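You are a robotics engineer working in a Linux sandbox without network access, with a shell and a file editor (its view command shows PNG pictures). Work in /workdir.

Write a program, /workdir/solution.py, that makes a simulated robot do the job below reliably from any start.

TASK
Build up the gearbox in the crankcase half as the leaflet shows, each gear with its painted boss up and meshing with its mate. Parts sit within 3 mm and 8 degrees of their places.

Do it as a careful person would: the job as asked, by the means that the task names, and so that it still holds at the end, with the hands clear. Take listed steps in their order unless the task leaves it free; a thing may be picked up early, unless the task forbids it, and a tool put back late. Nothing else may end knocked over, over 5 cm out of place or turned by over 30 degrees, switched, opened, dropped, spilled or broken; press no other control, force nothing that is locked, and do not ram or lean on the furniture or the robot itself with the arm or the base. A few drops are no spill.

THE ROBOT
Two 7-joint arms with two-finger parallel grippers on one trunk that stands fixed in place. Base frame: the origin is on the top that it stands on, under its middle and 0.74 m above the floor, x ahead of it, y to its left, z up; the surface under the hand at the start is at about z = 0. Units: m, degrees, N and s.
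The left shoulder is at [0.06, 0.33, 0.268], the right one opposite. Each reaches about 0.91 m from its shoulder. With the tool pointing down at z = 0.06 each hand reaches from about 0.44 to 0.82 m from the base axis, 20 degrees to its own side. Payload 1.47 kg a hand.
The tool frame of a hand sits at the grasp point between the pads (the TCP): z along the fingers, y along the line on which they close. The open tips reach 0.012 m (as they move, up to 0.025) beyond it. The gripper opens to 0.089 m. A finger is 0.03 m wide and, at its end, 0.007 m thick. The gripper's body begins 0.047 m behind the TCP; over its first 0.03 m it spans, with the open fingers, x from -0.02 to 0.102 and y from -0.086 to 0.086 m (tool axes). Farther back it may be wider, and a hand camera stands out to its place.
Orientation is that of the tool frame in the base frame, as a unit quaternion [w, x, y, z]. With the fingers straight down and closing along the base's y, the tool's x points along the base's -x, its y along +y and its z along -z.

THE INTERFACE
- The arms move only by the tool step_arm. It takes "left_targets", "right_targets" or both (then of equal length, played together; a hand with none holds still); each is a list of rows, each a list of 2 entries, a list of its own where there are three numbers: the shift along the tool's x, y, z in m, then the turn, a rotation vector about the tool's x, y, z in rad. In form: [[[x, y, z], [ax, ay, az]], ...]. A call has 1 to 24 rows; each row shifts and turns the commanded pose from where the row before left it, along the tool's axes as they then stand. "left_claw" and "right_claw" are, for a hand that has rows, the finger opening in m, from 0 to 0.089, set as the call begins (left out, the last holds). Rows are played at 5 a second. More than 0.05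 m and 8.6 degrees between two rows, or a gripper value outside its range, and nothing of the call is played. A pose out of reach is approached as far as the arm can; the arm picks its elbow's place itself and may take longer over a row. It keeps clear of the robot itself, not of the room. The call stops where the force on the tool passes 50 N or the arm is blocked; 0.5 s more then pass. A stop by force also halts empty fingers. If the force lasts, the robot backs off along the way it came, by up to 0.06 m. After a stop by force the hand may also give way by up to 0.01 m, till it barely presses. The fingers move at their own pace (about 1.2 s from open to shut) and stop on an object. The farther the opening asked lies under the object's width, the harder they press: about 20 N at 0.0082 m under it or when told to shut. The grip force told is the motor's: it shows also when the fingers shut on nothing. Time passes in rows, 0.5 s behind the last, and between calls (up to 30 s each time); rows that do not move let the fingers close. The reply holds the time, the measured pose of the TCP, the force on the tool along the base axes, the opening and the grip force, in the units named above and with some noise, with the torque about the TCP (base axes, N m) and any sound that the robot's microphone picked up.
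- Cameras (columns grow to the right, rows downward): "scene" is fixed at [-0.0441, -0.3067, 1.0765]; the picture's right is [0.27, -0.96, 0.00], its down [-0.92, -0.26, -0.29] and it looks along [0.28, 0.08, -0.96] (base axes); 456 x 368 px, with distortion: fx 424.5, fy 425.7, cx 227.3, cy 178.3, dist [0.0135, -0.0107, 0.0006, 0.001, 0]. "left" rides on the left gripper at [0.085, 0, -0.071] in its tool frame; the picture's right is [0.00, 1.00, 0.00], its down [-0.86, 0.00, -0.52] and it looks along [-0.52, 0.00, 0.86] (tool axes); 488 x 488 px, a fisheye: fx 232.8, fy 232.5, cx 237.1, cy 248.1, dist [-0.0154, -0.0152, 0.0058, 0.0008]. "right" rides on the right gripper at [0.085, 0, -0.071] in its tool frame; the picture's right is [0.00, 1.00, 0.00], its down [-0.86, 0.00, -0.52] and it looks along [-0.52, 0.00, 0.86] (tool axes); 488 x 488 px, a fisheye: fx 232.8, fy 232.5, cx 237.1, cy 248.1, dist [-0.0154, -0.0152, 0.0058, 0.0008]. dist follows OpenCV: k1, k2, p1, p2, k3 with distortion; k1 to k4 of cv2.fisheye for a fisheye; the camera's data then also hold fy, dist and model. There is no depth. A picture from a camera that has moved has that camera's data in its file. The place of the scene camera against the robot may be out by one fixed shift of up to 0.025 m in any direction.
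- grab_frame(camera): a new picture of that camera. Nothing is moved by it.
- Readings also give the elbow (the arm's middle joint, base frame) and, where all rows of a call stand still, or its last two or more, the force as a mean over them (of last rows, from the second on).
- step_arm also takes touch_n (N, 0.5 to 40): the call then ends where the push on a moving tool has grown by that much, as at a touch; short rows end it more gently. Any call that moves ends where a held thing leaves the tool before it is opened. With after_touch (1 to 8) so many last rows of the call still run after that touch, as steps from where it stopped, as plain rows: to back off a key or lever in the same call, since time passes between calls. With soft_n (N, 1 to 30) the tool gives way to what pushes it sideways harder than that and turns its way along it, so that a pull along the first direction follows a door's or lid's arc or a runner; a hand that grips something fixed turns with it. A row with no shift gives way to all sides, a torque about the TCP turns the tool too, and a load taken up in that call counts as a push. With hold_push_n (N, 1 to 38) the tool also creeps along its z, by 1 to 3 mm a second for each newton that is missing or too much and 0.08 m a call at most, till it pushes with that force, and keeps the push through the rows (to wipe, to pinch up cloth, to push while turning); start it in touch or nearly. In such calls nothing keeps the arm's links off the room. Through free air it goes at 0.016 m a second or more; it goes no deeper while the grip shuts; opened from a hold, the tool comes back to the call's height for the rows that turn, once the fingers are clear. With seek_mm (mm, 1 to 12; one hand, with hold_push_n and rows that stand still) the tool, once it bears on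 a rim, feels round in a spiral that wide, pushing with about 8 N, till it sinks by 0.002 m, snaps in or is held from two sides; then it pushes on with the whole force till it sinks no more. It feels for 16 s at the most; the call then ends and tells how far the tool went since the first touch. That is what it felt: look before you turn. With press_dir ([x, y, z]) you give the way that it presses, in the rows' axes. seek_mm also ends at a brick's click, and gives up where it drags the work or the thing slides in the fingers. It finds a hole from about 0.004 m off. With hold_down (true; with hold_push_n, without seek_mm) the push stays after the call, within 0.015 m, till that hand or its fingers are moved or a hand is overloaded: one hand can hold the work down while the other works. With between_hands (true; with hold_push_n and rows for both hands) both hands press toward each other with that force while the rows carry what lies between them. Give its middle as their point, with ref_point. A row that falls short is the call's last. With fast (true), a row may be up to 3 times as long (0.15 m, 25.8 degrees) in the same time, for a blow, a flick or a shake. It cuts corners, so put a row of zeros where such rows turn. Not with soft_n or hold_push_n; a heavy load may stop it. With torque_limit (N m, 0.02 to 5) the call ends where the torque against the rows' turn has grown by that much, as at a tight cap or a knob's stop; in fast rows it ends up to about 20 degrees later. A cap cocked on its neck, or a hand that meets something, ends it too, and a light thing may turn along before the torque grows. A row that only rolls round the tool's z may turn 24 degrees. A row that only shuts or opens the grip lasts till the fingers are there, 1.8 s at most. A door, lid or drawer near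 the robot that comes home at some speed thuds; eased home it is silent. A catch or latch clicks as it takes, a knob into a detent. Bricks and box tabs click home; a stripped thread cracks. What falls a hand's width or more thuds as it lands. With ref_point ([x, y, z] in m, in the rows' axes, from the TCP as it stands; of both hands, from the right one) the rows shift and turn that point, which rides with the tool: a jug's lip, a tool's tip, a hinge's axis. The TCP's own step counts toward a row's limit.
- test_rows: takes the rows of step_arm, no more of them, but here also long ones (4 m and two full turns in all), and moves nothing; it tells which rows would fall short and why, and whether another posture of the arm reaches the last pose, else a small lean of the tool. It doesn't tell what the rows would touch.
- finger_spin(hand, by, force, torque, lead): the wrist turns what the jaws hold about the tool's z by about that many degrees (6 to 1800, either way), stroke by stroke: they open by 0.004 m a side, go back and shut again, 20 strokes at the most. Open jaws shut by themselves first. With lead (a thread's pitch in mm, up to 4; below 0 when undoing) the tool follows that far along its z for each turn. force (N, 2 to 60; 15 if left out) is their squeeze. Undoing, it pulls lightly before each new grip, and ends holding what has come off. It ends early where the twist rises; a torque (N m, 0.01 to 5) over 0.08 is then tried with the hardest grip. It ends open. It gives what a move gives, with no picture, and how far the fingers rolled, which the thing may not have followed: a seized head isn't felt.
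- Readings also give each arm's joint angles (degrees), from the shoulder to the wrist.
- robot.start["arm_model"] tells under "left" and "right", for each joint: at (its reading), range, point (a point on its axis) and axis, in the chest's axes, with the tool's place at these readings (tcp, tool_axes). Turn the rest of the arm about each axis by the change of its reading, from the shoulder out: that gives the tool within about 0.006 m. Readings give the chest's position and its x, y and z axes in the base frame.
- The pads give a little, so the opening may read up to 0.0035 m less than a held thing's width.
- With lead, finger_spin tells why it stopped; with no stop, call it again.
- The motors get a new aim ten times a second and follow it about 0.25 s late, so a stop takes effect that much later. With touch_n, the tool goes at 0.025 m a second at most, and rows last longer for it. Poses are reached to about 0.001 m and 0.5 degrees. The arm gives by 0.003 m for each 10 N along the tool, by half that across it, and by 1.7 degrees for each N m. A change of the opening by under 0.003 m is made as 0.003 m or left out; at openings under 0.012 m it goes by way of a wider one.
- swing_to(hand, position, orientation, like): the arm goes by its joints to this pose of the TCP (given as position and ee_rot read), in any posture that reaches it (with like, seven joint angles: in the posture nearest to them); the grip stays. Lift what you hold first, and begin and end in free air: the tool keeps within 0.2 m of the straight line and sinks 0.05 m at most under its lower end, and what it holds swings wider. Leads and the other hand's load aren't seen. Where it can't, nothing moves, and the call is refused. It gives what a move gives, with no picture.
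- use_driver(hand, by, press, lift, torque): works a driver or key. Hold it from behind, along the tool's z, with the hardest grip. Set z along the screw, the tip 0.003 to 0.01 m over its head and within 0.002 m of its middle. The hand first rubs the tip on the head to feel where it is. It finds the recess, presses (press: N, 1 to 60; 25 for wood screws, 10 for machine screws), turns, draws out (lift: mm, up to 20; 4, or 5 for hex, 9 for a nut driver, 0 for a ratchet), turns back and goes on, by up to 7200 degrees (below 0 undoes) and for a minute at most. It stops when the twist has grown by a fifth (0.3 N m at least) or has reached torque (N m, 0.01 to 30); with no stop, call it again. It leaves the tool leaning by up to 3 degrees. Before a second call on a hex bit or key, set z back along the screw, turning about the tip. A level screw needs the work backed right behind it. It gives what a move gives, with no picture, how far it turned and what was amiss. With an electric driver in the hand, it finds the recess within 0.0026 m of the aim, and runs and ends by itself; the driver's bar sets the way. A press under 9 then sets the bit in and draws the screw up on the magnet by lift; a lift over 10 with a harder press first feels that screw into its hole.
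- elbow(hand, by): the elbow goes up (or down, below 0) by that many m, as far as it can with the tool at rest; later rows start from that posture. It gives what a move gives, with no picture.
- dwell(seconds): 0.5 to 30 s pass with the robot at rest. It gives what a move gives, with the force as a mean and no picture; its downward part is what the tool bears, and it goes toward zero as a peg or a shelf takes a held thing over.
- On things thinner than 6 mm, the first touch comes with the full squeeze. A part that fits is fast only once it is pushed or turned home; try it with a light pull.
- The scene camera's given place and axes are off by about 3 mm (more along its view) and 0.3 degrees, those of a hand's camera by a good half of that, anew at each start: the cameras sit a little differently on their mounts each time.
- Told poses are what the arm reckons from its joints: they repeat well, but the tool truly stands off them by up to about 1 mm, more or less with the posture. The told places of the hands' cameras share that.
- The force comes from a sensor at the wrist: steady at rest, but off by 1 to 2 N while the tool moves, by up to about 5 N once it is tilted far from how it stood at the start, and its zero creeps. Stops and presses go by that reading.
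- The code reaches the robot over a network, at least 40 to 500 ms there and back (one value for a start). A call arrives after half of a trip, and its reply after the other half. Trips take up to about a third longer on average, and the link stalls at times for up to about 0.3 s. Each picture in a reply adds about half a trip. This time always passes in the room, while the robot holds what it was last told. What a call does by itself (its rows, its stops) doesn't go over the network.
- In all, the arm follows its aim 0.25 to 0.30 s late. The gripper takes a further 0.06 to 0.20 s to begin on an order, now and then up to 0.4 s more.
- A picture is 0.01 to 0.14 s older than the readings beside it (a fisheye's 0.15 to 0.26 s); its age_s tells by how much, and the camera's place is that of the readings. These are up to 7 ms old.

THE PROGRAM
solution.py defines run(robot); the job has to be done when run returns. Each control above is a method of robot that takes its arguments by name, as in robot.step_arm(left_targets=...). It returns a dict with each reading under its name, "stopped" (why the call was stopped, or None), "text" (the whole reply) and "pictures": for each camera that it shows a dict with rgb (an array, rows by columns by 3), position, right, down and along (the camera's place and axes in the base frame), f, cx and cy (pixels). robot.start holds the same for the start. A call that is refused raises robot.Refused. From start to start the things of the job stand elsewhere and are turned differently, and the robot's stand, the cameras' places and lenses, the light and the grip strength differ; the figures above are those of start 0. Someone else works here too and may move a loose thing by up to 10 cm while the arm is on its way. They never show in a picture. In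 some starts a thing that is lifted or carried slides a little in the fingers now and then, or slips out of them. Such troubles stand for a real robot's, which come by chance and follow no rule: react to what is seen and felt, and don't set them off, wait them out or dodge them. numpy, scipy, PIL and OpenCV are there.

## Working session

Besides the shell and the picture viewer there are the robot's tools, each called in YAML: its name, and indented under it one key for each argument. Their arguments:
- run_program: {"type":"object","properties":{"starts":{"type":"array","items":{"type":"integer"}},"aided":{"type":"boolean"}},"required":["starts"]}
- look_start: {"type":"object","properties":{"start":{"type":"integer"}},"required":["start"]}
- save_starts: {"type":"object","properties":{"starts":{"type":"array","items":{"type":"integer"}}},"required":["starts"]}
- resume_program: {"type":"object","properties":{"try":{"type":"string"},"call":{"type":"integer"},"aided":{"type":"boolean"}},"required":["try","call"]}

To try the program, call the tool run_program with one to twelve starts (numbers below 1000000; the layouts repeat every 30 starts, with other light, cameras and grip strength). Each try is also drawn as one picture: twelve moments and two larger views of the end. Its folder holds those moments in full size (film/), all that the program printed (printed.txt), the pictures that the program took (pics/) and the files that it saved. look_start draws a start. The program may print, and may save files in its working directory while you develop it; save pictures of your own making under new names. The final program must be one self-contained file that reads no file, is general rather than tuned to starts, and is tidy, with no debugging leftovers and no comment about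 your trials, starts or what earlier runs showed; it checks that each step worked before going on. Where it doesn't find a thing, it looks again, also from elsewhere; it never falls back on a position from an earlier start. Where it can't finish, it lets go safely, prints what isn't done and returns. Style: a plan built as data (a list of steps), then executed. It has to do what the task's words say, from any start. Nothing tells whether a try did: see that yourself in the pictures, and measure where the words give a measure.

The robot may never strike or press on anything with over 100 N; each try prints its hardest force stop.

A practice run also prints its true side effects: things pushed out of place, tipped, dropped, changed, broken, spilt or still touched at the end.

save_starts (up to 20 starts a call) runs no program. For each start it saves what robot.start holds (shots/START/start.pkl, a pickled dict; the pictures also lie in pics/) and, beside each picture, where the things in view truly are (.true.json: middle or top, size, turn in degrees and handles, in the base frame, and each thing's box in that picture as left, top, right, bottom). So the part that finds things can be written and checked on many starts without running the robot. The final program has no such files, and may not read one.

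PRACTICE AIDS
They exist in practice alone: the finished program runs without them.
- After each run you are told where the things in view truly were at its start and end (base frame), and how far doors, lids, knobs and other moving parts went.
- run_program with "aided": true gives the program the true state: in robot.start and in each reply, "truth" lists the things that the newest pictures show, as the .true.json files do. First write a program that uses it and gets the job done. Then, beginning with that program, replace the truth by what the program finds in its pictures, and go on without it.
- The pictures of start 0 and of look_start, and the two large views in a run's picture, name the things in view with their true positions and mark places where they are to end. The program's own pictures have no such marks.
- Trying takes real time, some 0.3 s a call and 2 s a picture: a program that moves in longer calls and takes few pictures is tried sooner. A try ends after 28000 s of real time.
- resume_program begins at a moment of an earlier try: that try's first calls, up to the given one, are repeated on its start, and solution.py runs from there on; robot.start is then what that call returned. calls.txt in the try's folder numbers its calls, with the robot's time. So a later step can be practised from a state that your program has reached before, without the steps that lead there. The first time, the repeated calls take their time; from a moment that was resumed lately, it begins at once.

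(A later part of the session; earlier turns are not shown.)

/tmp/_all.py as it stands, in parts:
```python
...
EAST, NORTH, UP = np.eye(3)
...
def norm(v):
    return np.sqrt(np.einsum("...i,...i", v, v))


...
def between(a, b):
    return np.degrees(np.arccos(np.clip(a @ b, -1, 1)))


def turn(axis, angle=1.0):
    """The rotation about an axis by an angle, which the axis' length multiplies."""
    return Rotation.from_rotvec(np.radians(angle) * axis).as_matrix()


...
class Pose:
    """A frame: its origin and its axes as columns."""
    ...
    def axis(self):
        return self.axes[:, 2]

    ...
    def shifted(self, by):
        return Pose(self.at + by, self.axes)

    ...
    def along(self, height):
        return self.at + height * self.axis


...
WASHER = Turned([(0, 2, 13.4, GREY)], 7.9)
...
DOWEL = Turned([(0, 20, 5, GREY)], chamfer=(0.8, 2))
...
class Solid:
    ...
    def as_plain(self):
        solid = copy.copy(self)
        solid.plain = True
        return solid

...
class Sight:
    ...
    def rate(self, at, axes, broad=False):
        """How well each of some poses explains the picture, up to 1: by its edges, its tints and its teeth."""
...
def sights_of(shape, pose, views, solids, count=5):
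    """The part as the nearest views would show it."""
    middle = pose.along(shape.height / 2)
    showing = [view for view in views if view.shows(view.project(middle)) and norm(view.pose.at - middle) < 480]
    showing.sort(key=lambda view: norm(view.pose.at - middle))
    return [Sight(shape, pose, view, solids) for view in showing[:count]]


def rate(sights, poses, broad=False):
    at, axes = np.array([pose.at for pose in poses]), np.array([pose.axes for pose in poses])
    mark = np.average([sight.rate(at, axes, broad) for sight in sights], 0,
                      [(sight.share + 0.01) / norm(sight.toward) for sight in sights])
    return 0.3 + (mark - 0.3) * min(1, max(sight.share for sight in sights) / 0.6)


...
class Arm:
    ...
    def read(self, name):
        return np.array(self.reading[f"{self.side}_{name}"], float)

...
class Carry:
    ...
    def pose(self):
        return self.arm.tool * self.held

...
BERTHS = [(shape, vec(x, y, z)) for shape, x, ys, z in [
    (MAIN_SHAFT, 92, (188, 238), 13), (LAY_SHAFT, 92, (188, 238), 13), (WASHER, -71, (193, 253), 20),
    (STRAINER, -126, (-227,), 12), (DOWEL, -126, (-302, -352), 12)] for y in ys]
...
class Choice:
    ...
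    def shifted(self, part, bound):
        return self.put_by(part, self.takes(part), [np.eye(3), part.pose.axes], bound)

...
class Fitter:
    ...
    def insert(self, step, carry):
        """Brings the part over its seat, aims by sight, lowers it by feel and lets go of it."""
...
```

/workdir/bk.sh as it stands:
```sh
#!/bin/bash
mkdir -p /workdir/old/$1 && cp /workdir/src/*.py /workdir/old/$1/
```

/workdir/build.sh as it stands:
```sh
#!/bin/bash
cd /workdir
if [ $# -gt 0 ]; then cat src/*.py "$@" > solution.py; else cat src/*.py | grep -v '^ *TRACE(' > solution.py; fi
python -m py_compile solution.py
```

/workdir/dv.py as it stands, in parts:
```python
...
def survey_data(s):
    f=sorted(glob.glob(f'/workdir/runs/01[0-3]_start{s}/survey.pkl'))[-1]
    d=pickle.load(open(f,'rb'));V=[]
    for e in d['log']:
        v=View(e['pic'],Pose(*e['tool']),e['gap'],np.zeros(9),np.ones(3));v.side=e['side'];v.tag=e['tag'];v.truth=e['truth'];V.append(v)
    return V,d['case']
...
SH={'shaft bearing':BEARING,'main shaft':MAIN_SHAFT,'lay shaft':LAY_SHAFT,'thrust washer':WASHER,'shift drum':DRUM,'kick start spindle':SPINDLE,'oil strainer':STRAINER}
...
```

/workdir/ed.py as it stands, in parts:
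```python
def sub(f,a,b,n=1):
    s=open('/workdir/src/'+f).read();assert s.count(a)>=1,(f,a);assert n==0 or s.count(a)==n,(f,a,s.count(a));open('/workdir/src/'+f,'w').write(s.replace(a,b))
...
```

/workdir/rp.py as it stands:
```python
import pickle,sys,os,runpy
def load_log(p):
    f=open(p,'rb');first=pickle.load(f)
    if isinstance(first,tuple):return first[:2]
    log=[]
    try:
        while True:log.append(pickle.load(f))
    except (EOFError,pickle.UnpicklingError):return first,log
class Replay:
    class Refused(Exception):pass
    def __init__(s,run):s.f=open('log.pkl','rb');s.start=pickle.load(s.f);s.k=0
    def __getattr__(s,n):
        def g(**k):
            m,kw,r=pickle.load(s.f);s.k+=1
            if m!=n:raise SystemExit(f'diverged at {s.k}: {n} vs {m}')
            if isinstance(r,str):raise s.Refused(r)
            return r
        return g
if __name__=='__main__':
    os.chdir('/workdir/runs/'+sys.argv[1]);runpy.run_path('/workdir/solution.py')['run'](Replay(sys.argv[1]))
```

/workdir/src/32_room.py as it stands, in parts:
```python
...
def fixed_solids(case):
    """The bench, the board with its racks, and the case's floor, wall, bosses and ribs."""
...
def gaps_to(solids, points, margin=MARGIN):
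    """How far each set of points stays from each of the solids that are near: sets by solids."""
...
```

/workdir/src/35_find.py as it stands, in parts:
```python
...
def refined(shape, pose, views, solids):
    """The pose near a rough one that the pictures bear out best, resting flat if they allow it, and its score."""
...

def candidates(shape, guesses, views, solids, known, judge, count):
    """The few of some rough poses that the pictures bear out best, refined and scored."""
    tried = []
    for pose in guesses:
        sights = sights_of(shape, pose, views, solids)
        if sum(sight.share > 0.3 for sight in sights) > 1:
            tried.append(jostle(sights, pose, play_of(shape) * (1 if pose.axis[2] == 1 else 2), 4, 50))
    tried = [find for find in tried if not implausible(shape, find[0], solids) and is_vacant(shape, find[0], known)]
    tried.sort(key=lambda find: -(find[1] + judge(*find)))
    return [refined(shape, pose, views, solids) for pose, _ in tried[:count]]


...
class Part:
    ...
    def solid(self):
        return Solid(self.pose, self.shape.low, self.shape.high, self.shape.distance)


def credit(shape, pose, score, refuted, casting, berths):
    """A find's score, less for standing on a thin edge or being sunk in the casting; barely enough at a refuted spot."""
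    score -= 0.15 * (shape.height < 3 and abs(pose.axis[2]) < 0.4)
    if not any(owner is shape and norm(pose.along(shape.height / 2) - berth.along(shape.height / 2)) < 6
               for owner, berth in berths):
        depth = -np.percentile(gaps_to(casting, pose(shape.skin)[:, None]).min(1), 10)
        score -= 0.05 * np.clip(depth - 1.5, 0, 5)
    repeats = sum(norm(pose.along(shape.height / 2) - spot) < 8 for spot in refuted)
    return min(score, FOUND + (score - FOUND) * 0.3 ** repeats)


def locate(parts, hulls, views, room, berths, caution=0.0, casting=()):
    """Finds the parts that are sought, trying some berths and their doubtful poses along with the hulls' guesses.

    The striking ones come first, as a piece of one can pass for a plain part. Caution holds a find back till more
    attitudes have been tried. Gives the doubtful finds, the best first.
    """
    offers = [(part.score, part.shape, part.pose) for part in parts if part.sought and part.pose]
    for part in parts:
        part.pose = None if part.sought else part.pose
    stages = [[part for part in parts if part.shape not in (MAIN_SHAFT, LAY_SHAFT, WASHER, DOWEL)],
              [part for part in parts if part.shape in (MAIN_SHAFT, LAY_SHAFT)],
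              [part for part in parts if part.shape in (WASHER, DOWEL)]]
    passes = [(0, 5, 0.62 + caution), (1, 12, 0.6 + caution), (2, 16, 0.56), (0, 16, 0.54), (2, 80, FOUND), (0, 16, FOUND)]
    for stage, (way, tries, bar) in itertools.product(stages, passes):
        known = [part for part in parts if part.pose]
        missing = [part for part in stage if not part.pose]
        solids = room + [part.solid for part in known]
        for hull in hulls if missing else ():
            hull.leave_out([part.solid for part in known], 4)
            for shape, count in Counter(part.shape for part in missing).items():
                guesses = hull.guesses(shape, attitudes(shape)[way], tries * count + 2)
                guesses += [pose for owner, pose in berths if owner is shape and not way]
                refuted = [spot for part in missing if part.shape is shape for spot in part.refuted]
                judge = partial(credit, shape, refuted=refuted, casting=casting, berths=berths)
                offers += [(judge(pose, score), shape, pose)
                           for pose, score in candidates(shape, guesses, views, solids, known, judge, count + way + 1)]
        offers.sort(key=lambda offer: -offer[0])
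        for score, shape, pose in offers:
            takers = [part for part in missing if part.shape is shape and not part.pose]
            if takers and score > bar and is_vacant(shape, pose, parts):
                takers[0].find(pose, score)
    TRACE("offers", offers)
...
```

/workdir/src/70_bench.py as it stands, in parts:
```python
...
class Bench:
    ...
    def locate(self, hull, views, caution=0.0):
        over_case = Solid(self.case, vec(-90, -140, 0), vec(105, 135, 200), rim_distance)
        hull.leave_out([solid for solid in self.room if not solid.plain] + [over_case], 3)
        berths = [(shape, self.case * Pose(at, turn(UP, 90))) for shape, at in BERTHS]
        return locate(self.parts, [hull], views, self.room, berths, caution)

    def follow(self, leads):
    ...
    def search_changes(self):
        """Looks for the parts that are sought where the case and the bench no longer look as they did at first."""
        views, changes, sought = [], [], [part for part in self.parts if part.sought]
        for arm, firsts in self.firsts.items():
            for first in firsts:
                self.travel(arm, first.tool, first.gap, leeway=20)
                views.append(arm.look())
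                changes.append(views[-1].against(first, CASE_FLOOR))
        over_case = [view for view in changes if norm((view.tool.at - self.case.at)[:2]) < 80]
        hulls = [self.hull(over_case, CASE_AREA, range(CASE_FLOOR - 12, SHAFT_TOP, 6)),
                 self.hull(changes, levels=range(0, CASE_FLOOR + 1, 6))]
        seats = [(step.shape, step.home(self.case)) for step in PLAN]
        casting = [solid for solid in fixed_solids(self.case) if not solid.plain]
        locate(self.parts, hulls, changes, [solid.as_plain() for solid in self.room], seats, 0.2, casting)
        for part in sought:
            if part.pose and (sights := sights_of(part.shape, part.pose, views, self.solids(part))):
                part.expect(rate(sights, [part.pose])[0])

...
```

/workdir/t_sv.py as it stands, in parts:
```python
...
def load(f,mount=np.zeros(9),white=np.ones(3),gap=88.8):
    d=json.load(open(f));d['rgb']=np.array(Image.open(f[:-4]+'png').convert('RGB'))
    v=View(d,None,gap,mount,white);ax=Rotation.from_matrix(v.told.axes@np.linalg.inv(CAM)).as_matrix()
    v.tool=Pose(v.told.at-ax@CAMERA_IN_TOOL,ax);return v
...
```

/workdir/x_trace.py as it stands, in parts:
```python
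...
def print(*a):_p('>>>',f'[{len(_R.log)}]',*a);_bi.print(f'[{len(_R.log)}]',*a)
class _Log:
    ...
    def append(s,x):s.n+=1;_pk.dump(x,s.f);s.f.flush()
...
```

```bash
cd /workdir && export OMP_NUM_THREADS=1 OPENBLAS_NUM_THREADS=1 && ./bk.sh draft11 && cat ed.py && cat > _a.py <<'E'
from ed import *
f='src/35_find.py'
s=open(f).read()
s=s.replace('''def candidates(shape, guesses, views, solids, known, judge, count):
''','''def edge_doubt(shape, pose, views, solids):
    """What a lying dowel's score is cut by: it is like a piece of any edge, the more so if it matches farther on, too."""
    if shape is not DOWEL or abs(pose.axis[2]) > 0.95 or not (sights := sights_of(shape, pose, views, solids)):
        return 0.0
    return max(0.04, rate(sights, [pose.shifted(way * shape.height * pose.axis) for way in (-1, 1)]).max() - 0.28)


def candidates(shape, guesses, views, solids, known, judge, count):
''')
s=s.replace('''    return [refined(shape, pose, views, solids) for pose, _ in tried[:count]]
''','''    finds = [refined(shape, pose, views, solids) for pose, _ in tried[:count]]
    return [(pose, score - edge_doubt(shape, pose, views, solids)) for pose, score in finds]
''')
s=s.replace('''    The striking ones come first, as a piece of one can pass for a plain part. Caution holds a find back till more
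    attitudes have been tried. Gives the doubtful finds, the best first.
''','''    The striking ones come first, as a piece of one can pass for a plain part; only a washer that is clearly seen goes
    before their poorer finds. Caution holds a find back till more attitudes have been tried. Gives the doubtful
    finds, the best first.
''')
s=s.replace('''    for stage, (way, tries, bar) in itertools.product(stages, passes):
''','''    rounds = list(itertools.product(stages, passes))
    rounds.insert(2, ([part for part in parts if part.shape is WASHER], (0, 5, 0.7 + caution)))
    for stage, (way, tries, bar) in rounds:
''')
open(f,'w').write(s)
E
python _a.py && git diff --no-index --stat old/draft11 src 2>/dev/null | tail -3; cat t_chg.py | head -50; (timeout 3000 python t_sv.py 027 028 029 030 031 032 033 > sv_new.txt 2>&1; cat sv_new.txt)
```

```text
def sub(f,a,b,n=1):
    s=open('/workdir/src/'+f).read();assert s.count(a)>=1,(f,a);assert n==0 or s.count(a)==n,(f,a,s.count(a));open('/workdir/src/'+f,'w').write(s.replace(a,b))
def span(f,a,b,new):
    s=open('/workdir/src/'+f).read();i=s.index(a);j=s.index(b,i+1) if b else len(s);open('/workdir/src/'+f,'w').write(s[:i]+new+s[j:])
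"search_changes on logged views"
from dv import *
import dv
def prep(run,k=None):
    E=evs(run);k0=[x for x in E if x['tag']=='locate'][0]['k'];out=[]
    for e in E:
        if e['tag']=='case' and k in(None,e['k']):
            b=ev_bench(run,e,True);F=[v for v in run_views(run,0,k0) if v.tool.at[2]>180]
            b.firsts={a:[v for v in F if v.side==a.side] for a in b.arms}
            V=run_views(run,e['k']+1,e['k']+70)[:len(F)]
            if len(V)<len(F) or any(norm(a.tool.at-c.tool.at)>25 for a,c in zip(V,F)):continue
            for i,p in enumerate(b.parts):p.sought=i in e['was']
            yield e,b,V
def go(run):
    o=[]
    try:
      for e,b,V in prep(run):
        it=iter(V);b.travel=lambda *a,**k:None
        for a in b.arms:a.look=lambda:next(it)
        b.search_changes();T=truths([v for v in V if v.truth])
        for i in e['was']:
            p=b.parts[i];ts=[1000*vec(*t['centre']) for t in T if all(k in t['name'] for k in NM[p.shape].split())]
            def d(m):return min([norm(t-m) for t in ts],default=np.nan)
            off=[(s,q.along(sh.height/2),q) for s,sh,q in LAST['offers'][0] if sh is p.shape]
            o.append(f"{run} {e['k']} {NM[p.shape]} {p.score:.2f} "+'; '.join(f"{s:.2f} {(m-b.case.at).round()} t{between(q.axis,UP):.0f} d{d(m):.0f}" for s,m,q in [x for j,x in enumerate(off) if all(norm(x[1]-y[1])>6 for y in off[:j])][:3]))
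    except Exception as x:o.append(run+' '+repr(x))
    dv._LOGS.clear();return o
if __name__=='__main__':
    from multiprocessing import Pool
    R=sys.argv[1:] or [f.split('/')[1] for f in sorted(glob.glob('runs/0[2-9]*/trace.txt')) if '] changes' in open(f).read()]
    for o in Pool(2).imap(go,R,1):print(*o,sep='\n',flush=True)
Still running in the background as job /tmp/bash_jobs.1000/92eccfdc36e6 (pid 4443).
```

```bash
cd /workdir && cat sv_new.txt; ls runs/*/drops.pkl 2>/dev/null | head -3; sed -n 1,40p t_drop.py; grep -l "dowel" runs/*/printed.txt | xargs grep -H "dowel" | grep -i "slip\|left the\|lost\|fell" | head
```

```text
027_start0 dowel 0.54
027_start29 kick start spindle 0.54
029_start32 kick start spindle 0.54
029_start37 WRONG dowel [ 123. -128.   -2.] t17 0.63 true offers [0.65, 0.54]
029_start39 kick start spindle 0.53
030_start51 WRONG main shaft [528. 124.  51.] t49 0.53 true offers []
030_start59 kick start spindle 0.52
030_start62 kick start spindle 0.55
030_start69 kick start spindle 0.47
030_start81 WRONG main shaft [528. 124.  51.] t48 0.50 true offers []
031_start120 dowel 0.54
031_start129 kick start spindle 0.54
032_start138 dowel 0.54
032_start139 yellow marked main gear 0.54
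032_start141 WRONG main shaft [528. 124.  51.] t49 0.53 true offers []
033_start129 kick start spindle 0.52
033_start139 yellow marked main gear 0.55
79
"crude settling of dropped parts, offline"
from t_plan import *
def staged(s,i):
    b=laid(s);c=b.case
    for st in PLAN[:i]:
        q=b.loose(st.shape)[0];q.pose=st.home(c);q.seated=True
    return b,b.loose(PLAN[i].shape)[0]
def surface(sh):
    P=sh.edges.points if sh.round else sh.edges.points
    if sh.round:
        P=[]
        for lo,hi,r,_ in sh.sections:
            for z in np.linspace(lo,hi,2+int((hi-lo)/5)):P.append(arc(z*UP,r,pitch=3.5).points)
            for rr in np.arange(r-4,sh.bore,-4):P+=[arc(z*UP,rr,pitch=5).points for z in(lo,hi)]
        return np.concatenate(P)
    return np.concatenate([P[::2],sh.skin[:100]])
def settle(sh,solids,xy,rng):
    lo=np.r_[xy-110,-6];n=(111,111,100);G=lo+2*np.stack(np.meshgrid(*map(np.arange,n),indexing='ij'),-1).astype(np.float32)
    D=np.concatenate([gaps_to(solids,g.reshape(-1,1,3),4).min(1) for g in G]).reshape(n)
    S=surface(sh)-sh.bulk*UP
    def en(at,ax):
        Q=(at[:,None]+S@ax.transpose(0,2,1)-lo)/2
        d=ndimage.map_coordinates(D,Q.reshape(-1,3).T,order=1,mode='nearest').reshape(len(at),-1)
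        return at[:,2]+3*(np.minimum(d,0)**2).sum(1),d.min(1)
    ax=turn(rng.normal(size=3)*rng.choice([15,90]));Z=np.arange(190,0,-1.);A=np.c_[np.tile(xy,(len(Z),1)),Z]
    at=A[np.argmax(en(A,np.tile(ax,(len(Z),1,1)))[1]<0.2)]
    for sg in [1.2]*70+[.5]*40+[.15]*25:
        d=rng.normal(size=(40,6))*sg;d[0]=0
        T=at+d[:,:3];R=turn(d[:,3:]*57/max(sh.radius,sh.height/2))@ax
        k=(en(T,R)[0]+.05*norm(d)).argmin();at,ax=T[k],R[k]
    return Pose(at-sh.bulk*ax[:,2],ax)
def make(n):
    rng=np.random.default_rng(n);s=int(rng.integers(30));i=n%18;b,p=staged(s,i)
    while True:
        xy=rng.uniform((-100,-150),(110,150))
        if outline_distance(np.r_[xy,0][None],RIM)[0]<0:break
    q=settle(p.shape,b.solids(p),b.case.at[:2]+xy,rng);return n,s,i,q.at,q.axes
def trial(d):
    n,s,i,at,ax=d;b,p=staged(s,i);p.pose=Pose(at,ax);F=Fitter(b);st=PLAN[i];home=st.handed_in(b.case);t=time.time()
    for o in b.loose(p.shape):
runs/022_start29/printed.txt:[430] near dowel: the left arm fell short
runs/022_start29/printed.txt:[443] near dowel: the left arm fell short
runs/022_start29/printed.txt:[456] near dowel: the left arm fell short
runs/022_start29/printed.txt:[469] near dowel: the left arm fell short
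runs/022_start29/printed.txt:[482] near dowel: the left arm fell short
runs/022_start29/printed.txt:[495] near dowel: the left arm fell short
runs/022_start29/printed.txt:[508] near dowel: the left arm fell short
runs/022_start29/printed.txt:[521] near dowel: the left arm fell short
runs/022_start29/printed.txt:[534] near dowel: the left arm fell short
runs/022_start29/printed.txt:[547] near dowel: the left arm fell short
```

```bash
cd /workdir && export OMP_NUM_THREADS=1 OPENBLAS_NUM_THREADS=1 && cat src/32_room.py | head -120 && cat > _a.py <<'E'
from t_sv import *
R=pickle.load(open('sv.pkl','rb'));C={}
from collections import defaultdict
T=defaultdict(list)
for run,o,offers in R:
    s=int(run.split('start')[1])%30
    if s not in C:C[s]=Pose(survey_data(s)[1].astype(float))
    c=C[s];plain=[x for x in fixed_solids(c) if x.plain];berths=[(shape, c * Pose(at, turn(UP, 90))) for shape, at in BERTHS]
    for name,sh in SH.items():
        D=[]
        for sc,n,at,ax,ok in sorted([x for x in offers if x[1]==name],key=lambda o:-o[0]):
            p=Pose(at,ax);m=p.along(sh.height/2)
            if all(norm(m-q)>8 for q in D) and sc>.46:
                D.append(m)
                if any(ow is sh and norm(m-b.along(sh.height/2))<6 for ow,b in berths):continue
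                d=-np.percentile(gaps_to(plain,p(sh.skin)[:,None]).min(1),10)
                if d>1.5:T[name,ok].append((round(d,1),round(sc,2),run[4:],round(between(p.axis,UP))))
for k in sorted(T):print(k,len(T[k]),[tuple(map(str,x)) for x in sorted(T[k],key=lambda x:-x[1])[:6]])
E
python _a.py
```

```text
# ---------------------------------------------------------------- what stands in the way

MARGIN = 10.0
LEAFLET_SLANT, LEAFLET_TOP, CLUTTER_TOP = 61.5, 275, 90


class Solid:
    """A thing in the room: its frame, the box round it in that frame, and a finer distance if it has one.

    The plain ones are those of the background's tint.
    """

    def __init__(self, pose, low, high, distance=None, plain=False):
        self.pose, self.plain = pose, plain
        self.distance = distance or (lambda points: box_distance(points, low, high))
        corners = pose(corners_of(low, high))
        self.low, self.high = corners.min(0), corners.max(0)

    def as_plain(self):
        solid = copy.copy(self)
        solid.plain = True
        return solid

    def grown(self, by):
        solid = copy.copy(self)
        solid.low, solid.high, solid.distance = self.low - by, self.high + by, lambda points: self.distance(points) - by
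        return solid


def prism(flat_distance, top):
    """The distance from an upright body, given the one from its ground plan."""
    return lambda points: box_distance(np.stack([flat_distance(points), points[:, 2]], 1), vec(-999, 0), vec(0, top))


def post(at, radius, top):
    return Solid(Pose(at * (1, 1, 0)), vec(-radius, -radius, 0), vec(radius, radius, top),
                 prism(lambda points: norm(points[:, :2]) - radius, top))


def fixed_solids(case):
    """The bench, the board with its racks, and the case's floor, wall, bosses and ribs."""
    solids = [Solid(Pose(np.zeros(3)), vec(-2000, -2000, -500), vec(2000, 2000, 0), plain=True)]
    solids += [Solid(case, vec(x0, y0, 0), vec(x1, y1, top), plain=True) for x0, x1, y0, y1, top in WOODEN_BLOCKS]
    solids += [Solid(case, vec(x0, y0, 0), vec(x1, y1, top)) for x0, x1, y0, y1, top in CASE_BLOCKS]
    solids += [post(case(at), radius, at[2]) for at, radius in CASE_POSTS]
    solids += [Solid(case * Pose(a, turn(UP, azimuth(b - a))), vec(0, -1.5, 0), vec(norm(b - a), 1.5, RIB_TOP)) for a, b in RIBS]
    return solids + [Solid(case, vec(-90, -140, 0), vec(105, 135, RIM_TOP), tub_distance)]


def robot_solids(shoulders):
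    """The trunk with its foot and its bracket, and each arm's column with its flange."""
    origin = np.zeros(3)
    return ([post(origin, 22, 1100), post(origin, 51, 85), Solid(Pose(origin), vec(-130, -29, 0), vec(68, 29, 105))]
            + [post(at, *size) for at in shoulders for size in ((68, 15), (56, 330))])


def hand_solid(tool, opening):
    boxes = np.array([*hand_boxes(opening), WRIST_BOX])
    return Solid(tool, boxes[:, 0].min(0), boxes[:, 1].max(0),
                 lambda points: box_distance(points[:, None], boxes[:, 0], boxes[:, 1]).min(1))


def large_thing(case, footprint):
    """What stands on a footprint: behind the case the leaflet, which leans back; elsewhere a bin or the like."""
    points = case.local(footprint)[:, :2]
    rows = np.round(points[:, 1] / 10)
    if points[:, 0].min() > 100 and np.ptp(points[:, 1]) > 300:
        front = np.array([min(points[rows == row], key=lambda point: point[0]) for row in np.unique(rows)[3:-3]])
        skew, foot = np.polyfit(front[:, 1], front[:, 0], 1)
        frame = case * Pose(vec(foot - 2, 0, 0), turn(UP, -np.degrees(np.arctan(skew))))
        across = frame.local(footprint)
        across = across[across[:, 0] < 40, 1]
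        low, high = vec(0, across.min() - 3, 0), vec(300, across.max() + 3, LEAFLET_TOP)
        face = turn(NORTH, -LEAFLET_SLANT) @ UP
        return Solid(frame, low, high, lambda local: np.maximum(box_distance(local, low, high), local @ face))
    outline = cv2.boxPoints(cv2.minAreaRect(points.astype(np.float32))).astype(float)[::-1]
    return Solid(case, np.append(outline.min(0) - 12, 0), np.append(outline.max(0) + 12, CLUTTER_TOP),
                 prism(lambda local: outline_distance(local, outline) - np.minimum(local[:, 2] / 5, 12), CLUTTER_TOP))


def gaps_to(solids, points, margin=MARGIN):
    """How far each set of points stays from each of the solids that are near: sets by solids."""
    columns = np.ascontiguousarray(points.reshape(-1, 3).T)
    low, high = columns.min(1, initial=np.inf) - margin, columns.max(1, initial=-np.inf) + margin
    near = [solid for solid in solids if (solid.low < high).all() and (solid.high > low).all()]
    gaps = np.full((len(near) + 1, len(points)), margin, float)
    for solid, row in zip(near, gaps):
        close = np.flatnonzero(columns[2] < solid.high[2] + margin)
        for values, least, most in zip(columns, solid.low - margin, solid.high + margin):
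            close = close[(values[close] > least) & (values[close] < most)]
        np.minimum.at(row, close // points.shape[1], solid.distance(solid.pose.local(columns.T[close])))
    return gaps.T


def gaps_along(solids, points, poses, margin=MARGIN):
    return gaps_to(solids, np.array([pose(points) for pose in poses], np.float32), margin)


def meets(solids, points, directions, length=150):
    """Which rays run into a solid."""
    rays = points[:, None] + np.arange(2, length, 3.5)[:, None] * unit(directions)[:, None]
    return gaps_to(solids, rays, 0).min(1) < -0.5


def crowding(gaps):
    """A cost that grows as the gaps close, and rules a pose out where one of them is all but shut."""
    return np.where(gaps.min(-1) < 0.7, np.inf, (3 * (1 - gaps / MARGIN) ** 3).sum(-1))
('blue marked lay gear', False) 1 [('2.0', '0.58', 'start125', '14')]
('dowel', False) 3 [('10.3', '0.63', 'start37', '17'), ('8.5', '0.53', 'start120', '1'), ('15.4', '0.5', 'start34', '8')]
('kick start spindle', False) 12 [('6.8', '0.54', 'start42', '178'), ('6.7', '0.54', 'start141', '178'), ('6.6', '0.54', 'start121', '179'), ('6.9', '0.53', 'start26', '178'), ('6.8', '0.53', 'start30', '178'), ('6.4', '0.53', 'start34', '177')]
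('main shaft', False) 33 [('11.9', '0.66', 'start11', '1'), ('12.1', '0.66', 'start34', '1'), ('11.8', '0.65', 'start37', '0'), ('12.5', '0.65', 'start124', '0'), ('11.9', '0.65', 'start138', '1'), ('11.8', '0.64', 'start6', '0')]
('oil strainer', False) 4 [('5.6', '0.51', 'start120', '60'), ('4.8', '0.48', 'start33', '51'), ('4.2', '0.47', 'start123', '15'), ('4.6', '0.46', 'start40', '42')]
('red marked main gear', False) 2 [('1.8', '0.55', 'start139', '35'), ('2.4', '0.49', 'start127', '22')]
('yellow marked main gear', False) 52 [('2.8', '0.56', 'start52', '24'), ('3.1', '0.55', 'start10', '24'), ('3.9', '0.55', 'start24', '28'), ('3.7', '0.55', 'start40', '35'), ('4.0', '0.55', 'start130', '32'), ('3.8', '0.55', 'start135', '35')]
```

```bash
cd /workdir && export OMP_NUM_THREADS=1 OPENBLAS_NUM_THREADS=1 && grep -n "BERTHS" -A4 src/30_shapes.py src/25_case.py src/60_plan.py | head -30; (timeout 3000 python t_chg.py > chg_base.txt 2>&1; tail -60 chg_base.txt | cut -c1-170)
```

```text
src/60_plan.py:55:BERTHS = [(shape, vec(x, y, z)) for shape, x, ys, z in [
src/60_plan.py-56-    (MAIN_SHAFT, 92, (188, 238), 13), (LAY_SHAFT, 92, (188, 238), 13), (WASHER, -71, (193, 253), 20),
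src/60_plan.py-57-    (STRAINER, -126, (-227,), 12), (DOWEL, -126, (-302, -352), 12)] for y in ys]
src/60_plan.py-58-
src/60_plan.py-59-# Where each hand looks from, in the case's frame: the TCP and its camera's side. The first four show the case.
025_start1 55 bearing 0.50 0.50 [-151.   53.   17.] t0 d1; 0.29 [ -16. -123.   53.] t90 d224; 0.28 [ -19. -129.   53.] t90 d227
025_start1 159 main shaft 0.60 0.60 [30. 35. 88.] t0 d1; 0.18 [30. 36. 43.] t178 d45; 0.12 [30. 35. 64.] t0 d24
025_start2 408 dowel 0.65 0.65 [ -31. -245.   22.] t0 dnan; 0.41 [86.  7. 57.] t83 dnan; 0.35 [ 92. -43.  48.] t39 dnan
025_start3 277 blue lay gear 0.79 0.79 [  17. -239.   20.] t0 d1; 0.26 [-3. 22. 79.] t103 d268; 0.23 [ 36. -16.  44.] t180 d224
025_start7 263 blue lay gear 0.82 0.82 [ -10. -237.   20.] t0 d1; 0.30 [  2. -43.  64.] t0 d198; -0.06 [ 22. -25.  44.] t0 d215
025_start7 427 dowel 0.70 0.70 [-191. -164.    5.] t90 dnan; 0.34 [88.  8. 53.] t83 dnan; 0.33 [90. 15. 46.] t33 dnan
025_start9 89 bearing 0.74 0.74 [-253.   54.    5.] t180 d2; 0.70 [ 1. -0. 55.] t180 d1; 0.61 [ 1.  2. 61.] t0 d6
025_start9 232 red main gear 0.47 0.47 [ 16. 186.  20.] t0 d1; 0.29 [ 18. 188.  10.] t161 d10; 0.27 [ 15. 184.  26.] t124 d7
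025_start9 322 yellow main gear 0.64 0.64 [ 16. 262.  20.] t0 d1; 0.31 [  5. -64.  64.] t180 d331; 0.13 [ 44. -35.  44.] t0 d300
025_start9 426 blue main gear 0.71 0.71 [ -9. 338.  20.] t0 d1; 0.20 [ 38. -12.  60.] t90 d356; 0.10 [ 29. -18.  47.] t117 d360
025_start9 475 blue main gear 0.68 0.68 [-10. 338.  20.] t0 d1; 0.32 [ -9. 344.  23.] t136 d7; 0.01 [ 26. -22.  44.] t90 d363
025_start9 544 blue lay gear 0.76 0.76 [  18. -295.   20.] t0 d1; 0.32 [-12. -19.  64.] t180 d281; 0.30 [  1. -39.  64.] t0 d260
027_start10 265 blue main gear 0.74 0.74 [-49.  55.  44.] t180 d2; 0.37 [-72.  48.  50.] t89 d25; 0.36 [-59.  60.  43.] t153 d13
027_start10 448 kick start spindle 0.64 0.64 [  3. 278.  26.] t90 d0; 0.52 [-16. 272.  26.] t90 d20; 0.38 [  8. -31.  70.] t90 d313
027_start10 497 kick start spindle 0.65 0.65 [ 25. 283.  26.] t90 d1; 0.52 [  6. 276.  26.] t90 d20; 0.34 [  1. -16.  70.] t90 d304
027_start12 48 bearing 0.62 0.62 [-306. -118.    6.] t180 d2; 0.24 [ -0. -41.  53.] t0 d292; 0.24 [-0. -1. 53.] t0 d258
027_start12 387 thrust washer 0.50 0.50 [ 135. -361.   -1.] t112 d406; 0.43 [-25. -15.  49.] t90 d84; 0.37 [-72.  58.  49.] t90 d122
027_start13 144 main shaft 0.54 0.54 [49. 27. 67.] t93 d1; 0.46 [50. 25. 59.] t82 d8; 0.41 [48. 31. 80.] t108 d13
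027_start13 208 main shaft 0.52 0.52 [47. 27. 67.] t93 d1; 0.47 [48. 26. 61.] t84 d7; 0.43 [88. 43. 47.] t18 d47
027_start13 562 dowel 0.57 0.57 [-113. -157.   22.] t0 dnan; 0.44 [95.  7. 41.] t90 dnan; 0.42 [ 96. -42.  41.] t90 dnan
027_start13 613 dowel 0.58 0.58 [-113. -157.   22.] t0 dnan; 0.44 [ 8. 39. 47.] t88 dnan; 0.41 [87.  9. 53.] t133 dnan
027_start16 190 red lay gear 0.59 0.59 [ 135. -328.   18.] t19 d1; 0.39 [-0.  4. 64.] t0 d361; 0.34 [ -0. -43.  64.] t0 d319
027_start16 381 thrust washer 0.64 0.64 [ 135. -314.    2.] t122 d365; 0.63 [ 134. -344.    3.] t119 d390; 0.48 [ 133. -331.    2.] t111 d379
027_start18 75 bearing 0.66 0.68 [ 0. -0. 56.] t3 d1; 0.66 [-317. -102.    5.] t180 d1; 0.24 [ -0. -42.  53.] t0 d43
027_start6 230 yellow lay gear 0.70 0.44 [ -11. -205.   20.] t0 d0; 0.30 [  0. -46.  64.] t180 d165; 0.23 [  8. -13.  82.] t90 d203
027_start6 308 blue main gear 0.70 0.33 [ -1. -42. 132.] t168 d407; 0.33 [ -7. -19.  64.] t180 d372; 0.32 [-14. -60.  64.] t180 d414
027_start6 574 oil strainer 0.85 0.85 [  5. 192.  14.] t90 d1; 0.24 [80. 25. 39.] t10 d184; 0.23 [87. 11. 37.] t0 d200
027_start7 74 bearing 0.70 0.70 [-123.  261.   17.] t180 d1; 0.69 [-0. -0. 55.] t1 d1; 0.24 [ -1. -41.  53.] t0 d42
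030_start45 321 yellow lay gear 0.76 0.76 [-38. -90.  49.] t152 d0; 0.25 [-43. -83.  33.] t152 d19; 0.20 [-40. -89.  61.] t2 d13
030_start69 192 red main gear 0.77 0.77 [-45.  48.  42.] t173 d2; 0.32 [-57.  57.  44.] t180 d15; 0.17 [-49.  65.  53.] t90 d20
033_start121 446 dowel 0.70 0.70 [-17. 142.  20.] t136 dnan; 0.40 [-65.  65.  54.] t57 dnan; 0.38 [84. 18. 49.] t169 dnan
033_start129 291 blue main gear 0.70 0.70 [-13. 339.  20.] t0 d0; 0.24 [ 29. 338.  20.] t180 d42; 0.23 [  5. 345.  20.] t180 d19
033_start129 291 kick start spindle 0.70 0.70 [ 10. 336.  32.] t74 d1; 0.41 [ 28. 331.  27.] t108 d19; 0.32 [ -7. -17.  70.] t90 d356
```

```bash
cd /workdir && export OMP_NUM_THREADS=1 OPENBLAS_NUM_THREADS=1 && cat > _a.py <<'E'
from ed import *
sub('35_find.py','''def credit(shape, pose, score, refuted, casting, berths):
    """A find's score, less for standing on a thin edge or being sunk in the casting; barely enough at a refuted spot."""''',
'''def credit(shape, pose, score, refuted, firm, berths):
    """A find's score, less for standing on a thin edge or being sunk in what is firm; barely enough at a refuted spot."""''')
sub('35_find.py','gaps_to(casting, pose','gaps_to(firm, pose')
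sub('35_find.py','def locate(parts, hulls, views, room, berths, caution=0.0, casting=()):','def locate(parts, hulls, views, room, firm, berths, caution):')
sub('35_find.py','casting=casting, berths','firm=firm, berths')
sub('70_bench.py','''        berths = [(shape, self.case * Pose(at, turn(UP, 90))) for shape, at in BERTHS]
        return locate(self.parts, [hull], views, self.room, berths, caution)
''','''        return locate(self.parts, [hull], views, self.room, fixed_solids(self.case), self.berths(), caution)

    def berths(self):
        return [(shape, self.case * Pose(at, turn(UP, 90))) for shape, at in BERTHS]
''')
sub('70_bench.py','''        casting = [solid for solid in fixed_solids(self.case) if not solid.plain]
        locate(self.parts, hulls, changes, [solid.as_plain() for solid in self.room], seats, 0.2, casting)
''','''        room = [solid.as_plain() for solid in self.room]
        locate(self.parts, hulls, changes, room, fixed_solids(self.case), seats + self.berths(), 0.2)
''')
E
python _a.py && grep -n "casting" src/*.py; (timeout 3000 python t_chg.py > chg_new.txt 2>&1; diff <(cut -c1-110 chg_base.txt) <(cut -c1-110 chg_new.txt) | grep '^>' ; timeout 3000 python t_sv.py 027 028 029 030 031 032 033 > sv_new.txt 2>&1; cat sv_new.txt)
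```

```text
> 025_start1 55 bearing 0.50 0.50 [-151.   53.   17.] t0 d1; 0.29 [ -16. -123.   53.] t90 d224; 0.27 [ -19. -129
> 025_start1 159 main shaft 0.60 0.60 [30. 35. 88.] t0 d1; 0.26 [13. 46. 62.] t90 d33; 0.26 [ -1. -17.  70.] t90
> 025_start2 408 dowel 0.64 0.64 [ -31. -245.   22.] t0 dnan; 0.41 [86.  7. 57.] t84 dnan; 0.35 [ 92. -43.  48.]
> 025_start3 277 blue lay gear 0.77 0.77 [  17. -239.   20.] t0 d1; 0.25 [-1. 23. 82.] t101 d269; 0.17 [ 39. -16
> 025_start7 263 blue lay gear 0.83 0.83 [ -10. -237.   20.] t0 d1; -0.09 [ 22. -25.  44.] t0 d215
> 025_start7 427 dowel 0.67 0.67 [-191. -164.    5.] t90 dnan; 0.36 [-70.  67.  46.] t180 dnan; 0.35 [-73.  45. 
> 025_start9 89 bearing 0.74 0.74 [-253.   54.    5.] t180 d2; 0.69 [ 1. -0. 55.] t1 d1; 0.61 [-1.  1. 61.] t0 d
> 025_start9 232 red main gear 0.47 0.47 [ 16. 187.  20.] t0 d1; 0.32 [ 14. -23.  64.] t180 d215; 0.31 [ 11. -15
> 025_start9 322 yellow main gear 0.64 0.64 [ 16. 262.  20.] t0 d1; 0.14 [-23. -29.  75.] t90 d300; 0.11 [ 44. -
> 025_start9 426 blue main gear 0.71 0.71 [ -9. 338.  20.] t0 d1; 0.32 [ 31. -25.  49.] t107 d367; 0.32 [-2.  3.
> 025_start9 475 blue main gear 0.68 0.68 [-10. 338.  20.] t0 d1; 0.35 [-3.  2. 64.] t0 d339; -0.10 [ 34. -18.  
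> 025_start9 544 blue lay gear 0.76 0.76 [  17. -296.   20.] t0 d1; 0.31 [  8. -11.  64.] t180 d287; 0.30 [  4. 
> 027_start10 265 blue main gear 0.73 0.73 [-49.  55.  44.] t180 d2; 0.38 [-60.  62.  44.] t162 d14; 0.33 [-65. 
> 027_start10 497 kick start spindle 0.66 0.66 [ 25. 283.  26.] t90 d1; 0.52 [  6. 276.  26.] t90 d20; 0.35 [-10
> 027_start12 48 bearing 0.62 0.62 [-306. -118.    5.] t180 d2; 0.24 [ -0. -41.  53.] t0 d292; 0.24 [-0. -1. 53.
> 027_start12 387 thrust washer 0.70 0.49 [ 27. -45.  52.] t99 d92; 0.43 [-24. -22.  49.] t90 d85; 0.37 [-0. 17.
> 027_start13 144 main shaft 0.52 0.52 [49. 27. 67.] t93 d1; 0.42 [56. 25. 50.] t90 d18; 0.38 [83. 45. 65.] t81 
> 027_start13 208 main shaft 0.52 0.52 [47. 27. 67.] t93 d1; 0.38 [54. 25. 50.] t90 d18; 0.37 [81. 46. 65.] t81 
> 027_start13 562 dowel 0.57 0.57 [-113. -157.   22.] t0 dnan; 0.42 [95.  4. 41.] t90 dnan; 0.39 [ 8. 39. 48.] t
> 027_start13 613 dowel 0.58 0.58 [-113. -157.   22.] t0 dnan; 0.45 [ 8. 39. 47.] t88 dnan; 0.40 [19. 44. 41.] t
> 027_start16 190 red lay gear 0.59 0.59 [ 135. -328.   17.] t19 d1; 0.38 [ 0. -0. 64.] t0 d357; 0.32 [ 135. -32
> 027_start16 381 thrust washer 0.47 0.47 [-71. 252.  21.] t0 d1; 0.44 [ 91. -42.  48.] t95 d129; 0.44 [-25. -19
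> 027_start18 75 bearing 0.66 0.67 [-0. -0. 56.] t180 d1; 0.66 [-317. -102.    5.] t180 d1; 0.37 [-6.  7. 73.] t
> 027_start6 230 yellow lay gear 0.70 0.45 [ -11. -205.   20.] t0 d0; 0.31 [ -6. -15.  82.] t90 d200; 0.30 [ -0.
> 027_start6 308 blue main gear 0.70 0.35 [ -1. -39. 133.] t164 d405; 0.32 [ -7. -18.  64.] t180 d371; 0.30 [-11
> 027_start6 574 oil strainer 0.85 0.85 [  5. 192.  14.] t90 d1; 0.36 [12. 20. 53.] t0 d176; 0.23 [-128. -220.  
> 027_start7 74 bearing 0.70 0.70 [-123.  261.   17.] t180 d1; 0.69 [ 0. -0. 55.] t3 d1; 0.28 [  0. -42.  53.] t
> 030_start45 321 yellow lay gear 0.76 0.76 [-38. -90.  49.] t152 d0; 0.55 [-43. -85.  42.] t155 d9; 0.22 [-41. 
> 030_start69 192 red main gear 0.80 0.80 [-45.  48.  44.] t180 d1; 0.13 [-31.  41.  44.] t86 d15; -0.05 [-47.  
> 033_start121 446 dowel 0.70 0.70 [-17. 142.  20.] t136 dnan; 0.42 [  43. -111.   46.] t0 dnan; 0.41 [-26. -46.
> 033_start129 291 blue main gear 0.70 0.70 [-13. 339.  20.] t0 d0; 0.24 [ 28. 323.  24.] t150 d44; 0.24 [  5. 3
Still running in the background as job /tmp/bash_jobs.1000/326b9709123f (pid 4614).
```

```bash
cd /workdir && cat sv_new.txt; cat t_moved.py | head -30
```

```text
027_start0 dowel 0.54
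027_start29 kick start spindle 0.54
029_start32 kick start spindle 0.54
029_start39 kick start spindle 0.53
030_start51 WRONG main shaft [528. 125.  51.] t49 0.52 true offers []
030_start59 kick start spindle 0.52
030_start69 kick start spindle 0.47
030_start81 WRONG main shaft [528. 124.  51.] t48 0.51 true offers []
031_start120 dowel 0.54
031_start129 kick start spindle 0.53
032_start138 dowel 0.54
032_start139 yellow marked main gear 0.54
032_start141 WRONG main shaft [528. 124.  51.] t49 0.53 true offers []
033_start129 kick start spindle 0.52
033_start139 yellow marked main gear 0.54
79
"for each run: where the truth of a thing changed between two pictures though it was not carried"
import sys,glob,numpy as np
from rp import load_log
for run in sys.argv[1:]:
    start,log=load_log(f'runs/{run}/log.pkl');seen={};E=[]
    tr=open(f'runs/{run}/trace.txt').read().split('\n')
    car=[(int(l.split('[')[1].split(']')[0]),l.split('carry t')[1]) for l in tr if l.startswith('==')]
    for k,(n,kw,r) in enumerate(log):
        if n!='grab_frame' or not r.get('truth'):continue
        by={}
        for t in r['truth']:by.setdefault(t['name'],[]).append(t)
        for nm,ts in by.items():
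            for t in ts:
                c=1000*np.array(t['centre']);old=seen.setdefault(nm,[])
                m=min(old,key=lambda o:np.linalg.norm(o[1]-c),default=None)
                if m is not None and np.linalg.norm(m[1]-c)<3:m[0]=k+1;continue
                if m is not None and k>30:
                    k0=max(o[0] for o in old) if nm not in('shaft bearing','thrust washer','dowel') else m[0]
                    busy=[x for i,(a,x) in enumerate(car) if a<=k+1 and (i+1==len(car) or car[i+1][0]>=k0)]
                    if not any(all(w in x for w in nm.replace('marked ','').replace('shaft bearing','bearing').split()) for x in busy):print(run,nm,'between',k0,k+1,m[1].round(),'>',c.round(),'tilt',t['tilt'],[x[:40] for x in busy])
                old.append([k+1,c])
```

```bash
cd /workdir && python - <<'E'
import json,glob
for f in glob.glob('shots/21/**/*.true.json',recursive=True):
    d=json.load(open(f));T=d['things'] if isinstance(d,dict) else d
    for t in T:
        if 'main shaft' in t['name']:print(f,t['centre'],t.get('tilt'))
E
./build.sh && cp solution.py old/final_034.py && ./bk.sh draft12 && grep -c TRACE solution.py; awk 'length>130' solution.py | wc -l; diff old/final_031.py solution.py
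```

```text
shots/21/pics/000_scene.true.json [0.528, 0.124, 0.05] 49
shots/21/pics/000_right.true.json [0.528, 0.124, 0.05] 49
shots/21/pics/000_left.true.json [0.528, 0.124, 0.05] 49
0
2
1051a1052,1058
> def edge_doubt(shape, pose, views, solids):
>     """What a lying dowel's score is cut by: it is like a piece of any edge, the more so if it matches farther on, too."""
>     if shape is not DOWEL or abs(pose.axis[2]) > 0.95 or not (sights := sights_of(shape, pose, views, solids)):
>         return 0.0
>     return max(0.04, rate(sights, [pose.shifted(way * shape.height * pose.axis) for way in (-1, 1)]).max() - 0.28)
> 
> 
1061c1068,1069
<     return [refined(shape, pose, views, solids) for pose, _ in tried[:count]]
---
>     finds = [refined(shape, pose, views, solids) for pose, _ in tried[:count]]
>     return [(pose, score - edge_doubt(shape, pose, views, solids)) for pose, score in finds]
1104,1105c1112,1113
< def credit(shape, pose, score, refuted, casting, berths):
<     """A find's score, less for standing on a thin edge or being sunk in the casting; barely enough at a refuted spot."""
---
> def credit(shape, pose, score, refuted, firm, berths):
>     """A find's score, less for standing on a thin edge or being sunk in what is firm; barely enough at a refuted spot."""
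1109c1117
<         depth = -np.percentile(gaps_to(casting, pose(shape.skin)[:, None]).min(1), 10)
---
>         depth = -np.percentile(gaps_to(firm, pose(shape.skin)[:, None]).min(1), 10)
1115c1123
< def locate(parts, hulls, views, room, berths, caution=0.0, casting=()):
---
> def locate(parts, hulls, views, room, firm, berths, caution):
1118,1119c1126,1128
<     The striking ones come first, as a piece of one can pass for a plain part. Caution holds a find back till more
<     attitudes have been tried. Gives the doubtful finds, the best first.
---
>     The striking ones come first, as a piece of one can pass for a plain part; only a washer that is clearly seen goes
>     before their poorer finds. Caution holds a find back till more attitudes have been tried. Gives the doubtful
>     finds, the best first.
1128c1137,1139
<     for stage, (way, tries, bar) in itertools.product(stages, passes):
---
>     rounds = list(itertools.product(stages, passes))
>     rounds.insert(2, ([part for part in parts if part.shape is WASHER], (0, 5, 0.7 + caution)))
>     for stage, (way, tries, bar) in rounds:
1138c1149
<                 judge = partial(credit, shape, refuted=refuted, casting=casting, berths=berths)
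---
>                 judge = partial(credit, shape, refuted=refuted, firm=firm, berths=berths)
1737,1738c1748,1751
<         berths = [(shape, self.case * Pose(at, turn(UP, 90))) for shape, at in BERTHS]
<         return locate(self.parts, [hull], views, self.room, berths, caution)
---
>         return locate(self.parts, [hull], views, self.room, fixed_solids(self.case), self.berths(), caution)
> 
>     def berths(self):
>         return [(shape, self.case * Pose(at, turn(UP, 90))) for shape, at in BERTHS]
1770,1771c1783,1784
<         casting = [solid for solid in fixed_solids(self.case) if not solid.plain]
<         locate(self.parts, hulls, changes, [solid.as_plain() for solid in self.room], seats, 0.2, casting)
---
>         room = [solid.as_plain() for solid in self.room]
>         locate(self.parts, hulls, changes, room, fixed_solids(self.case), seats + self.berths(), 0.2)
```

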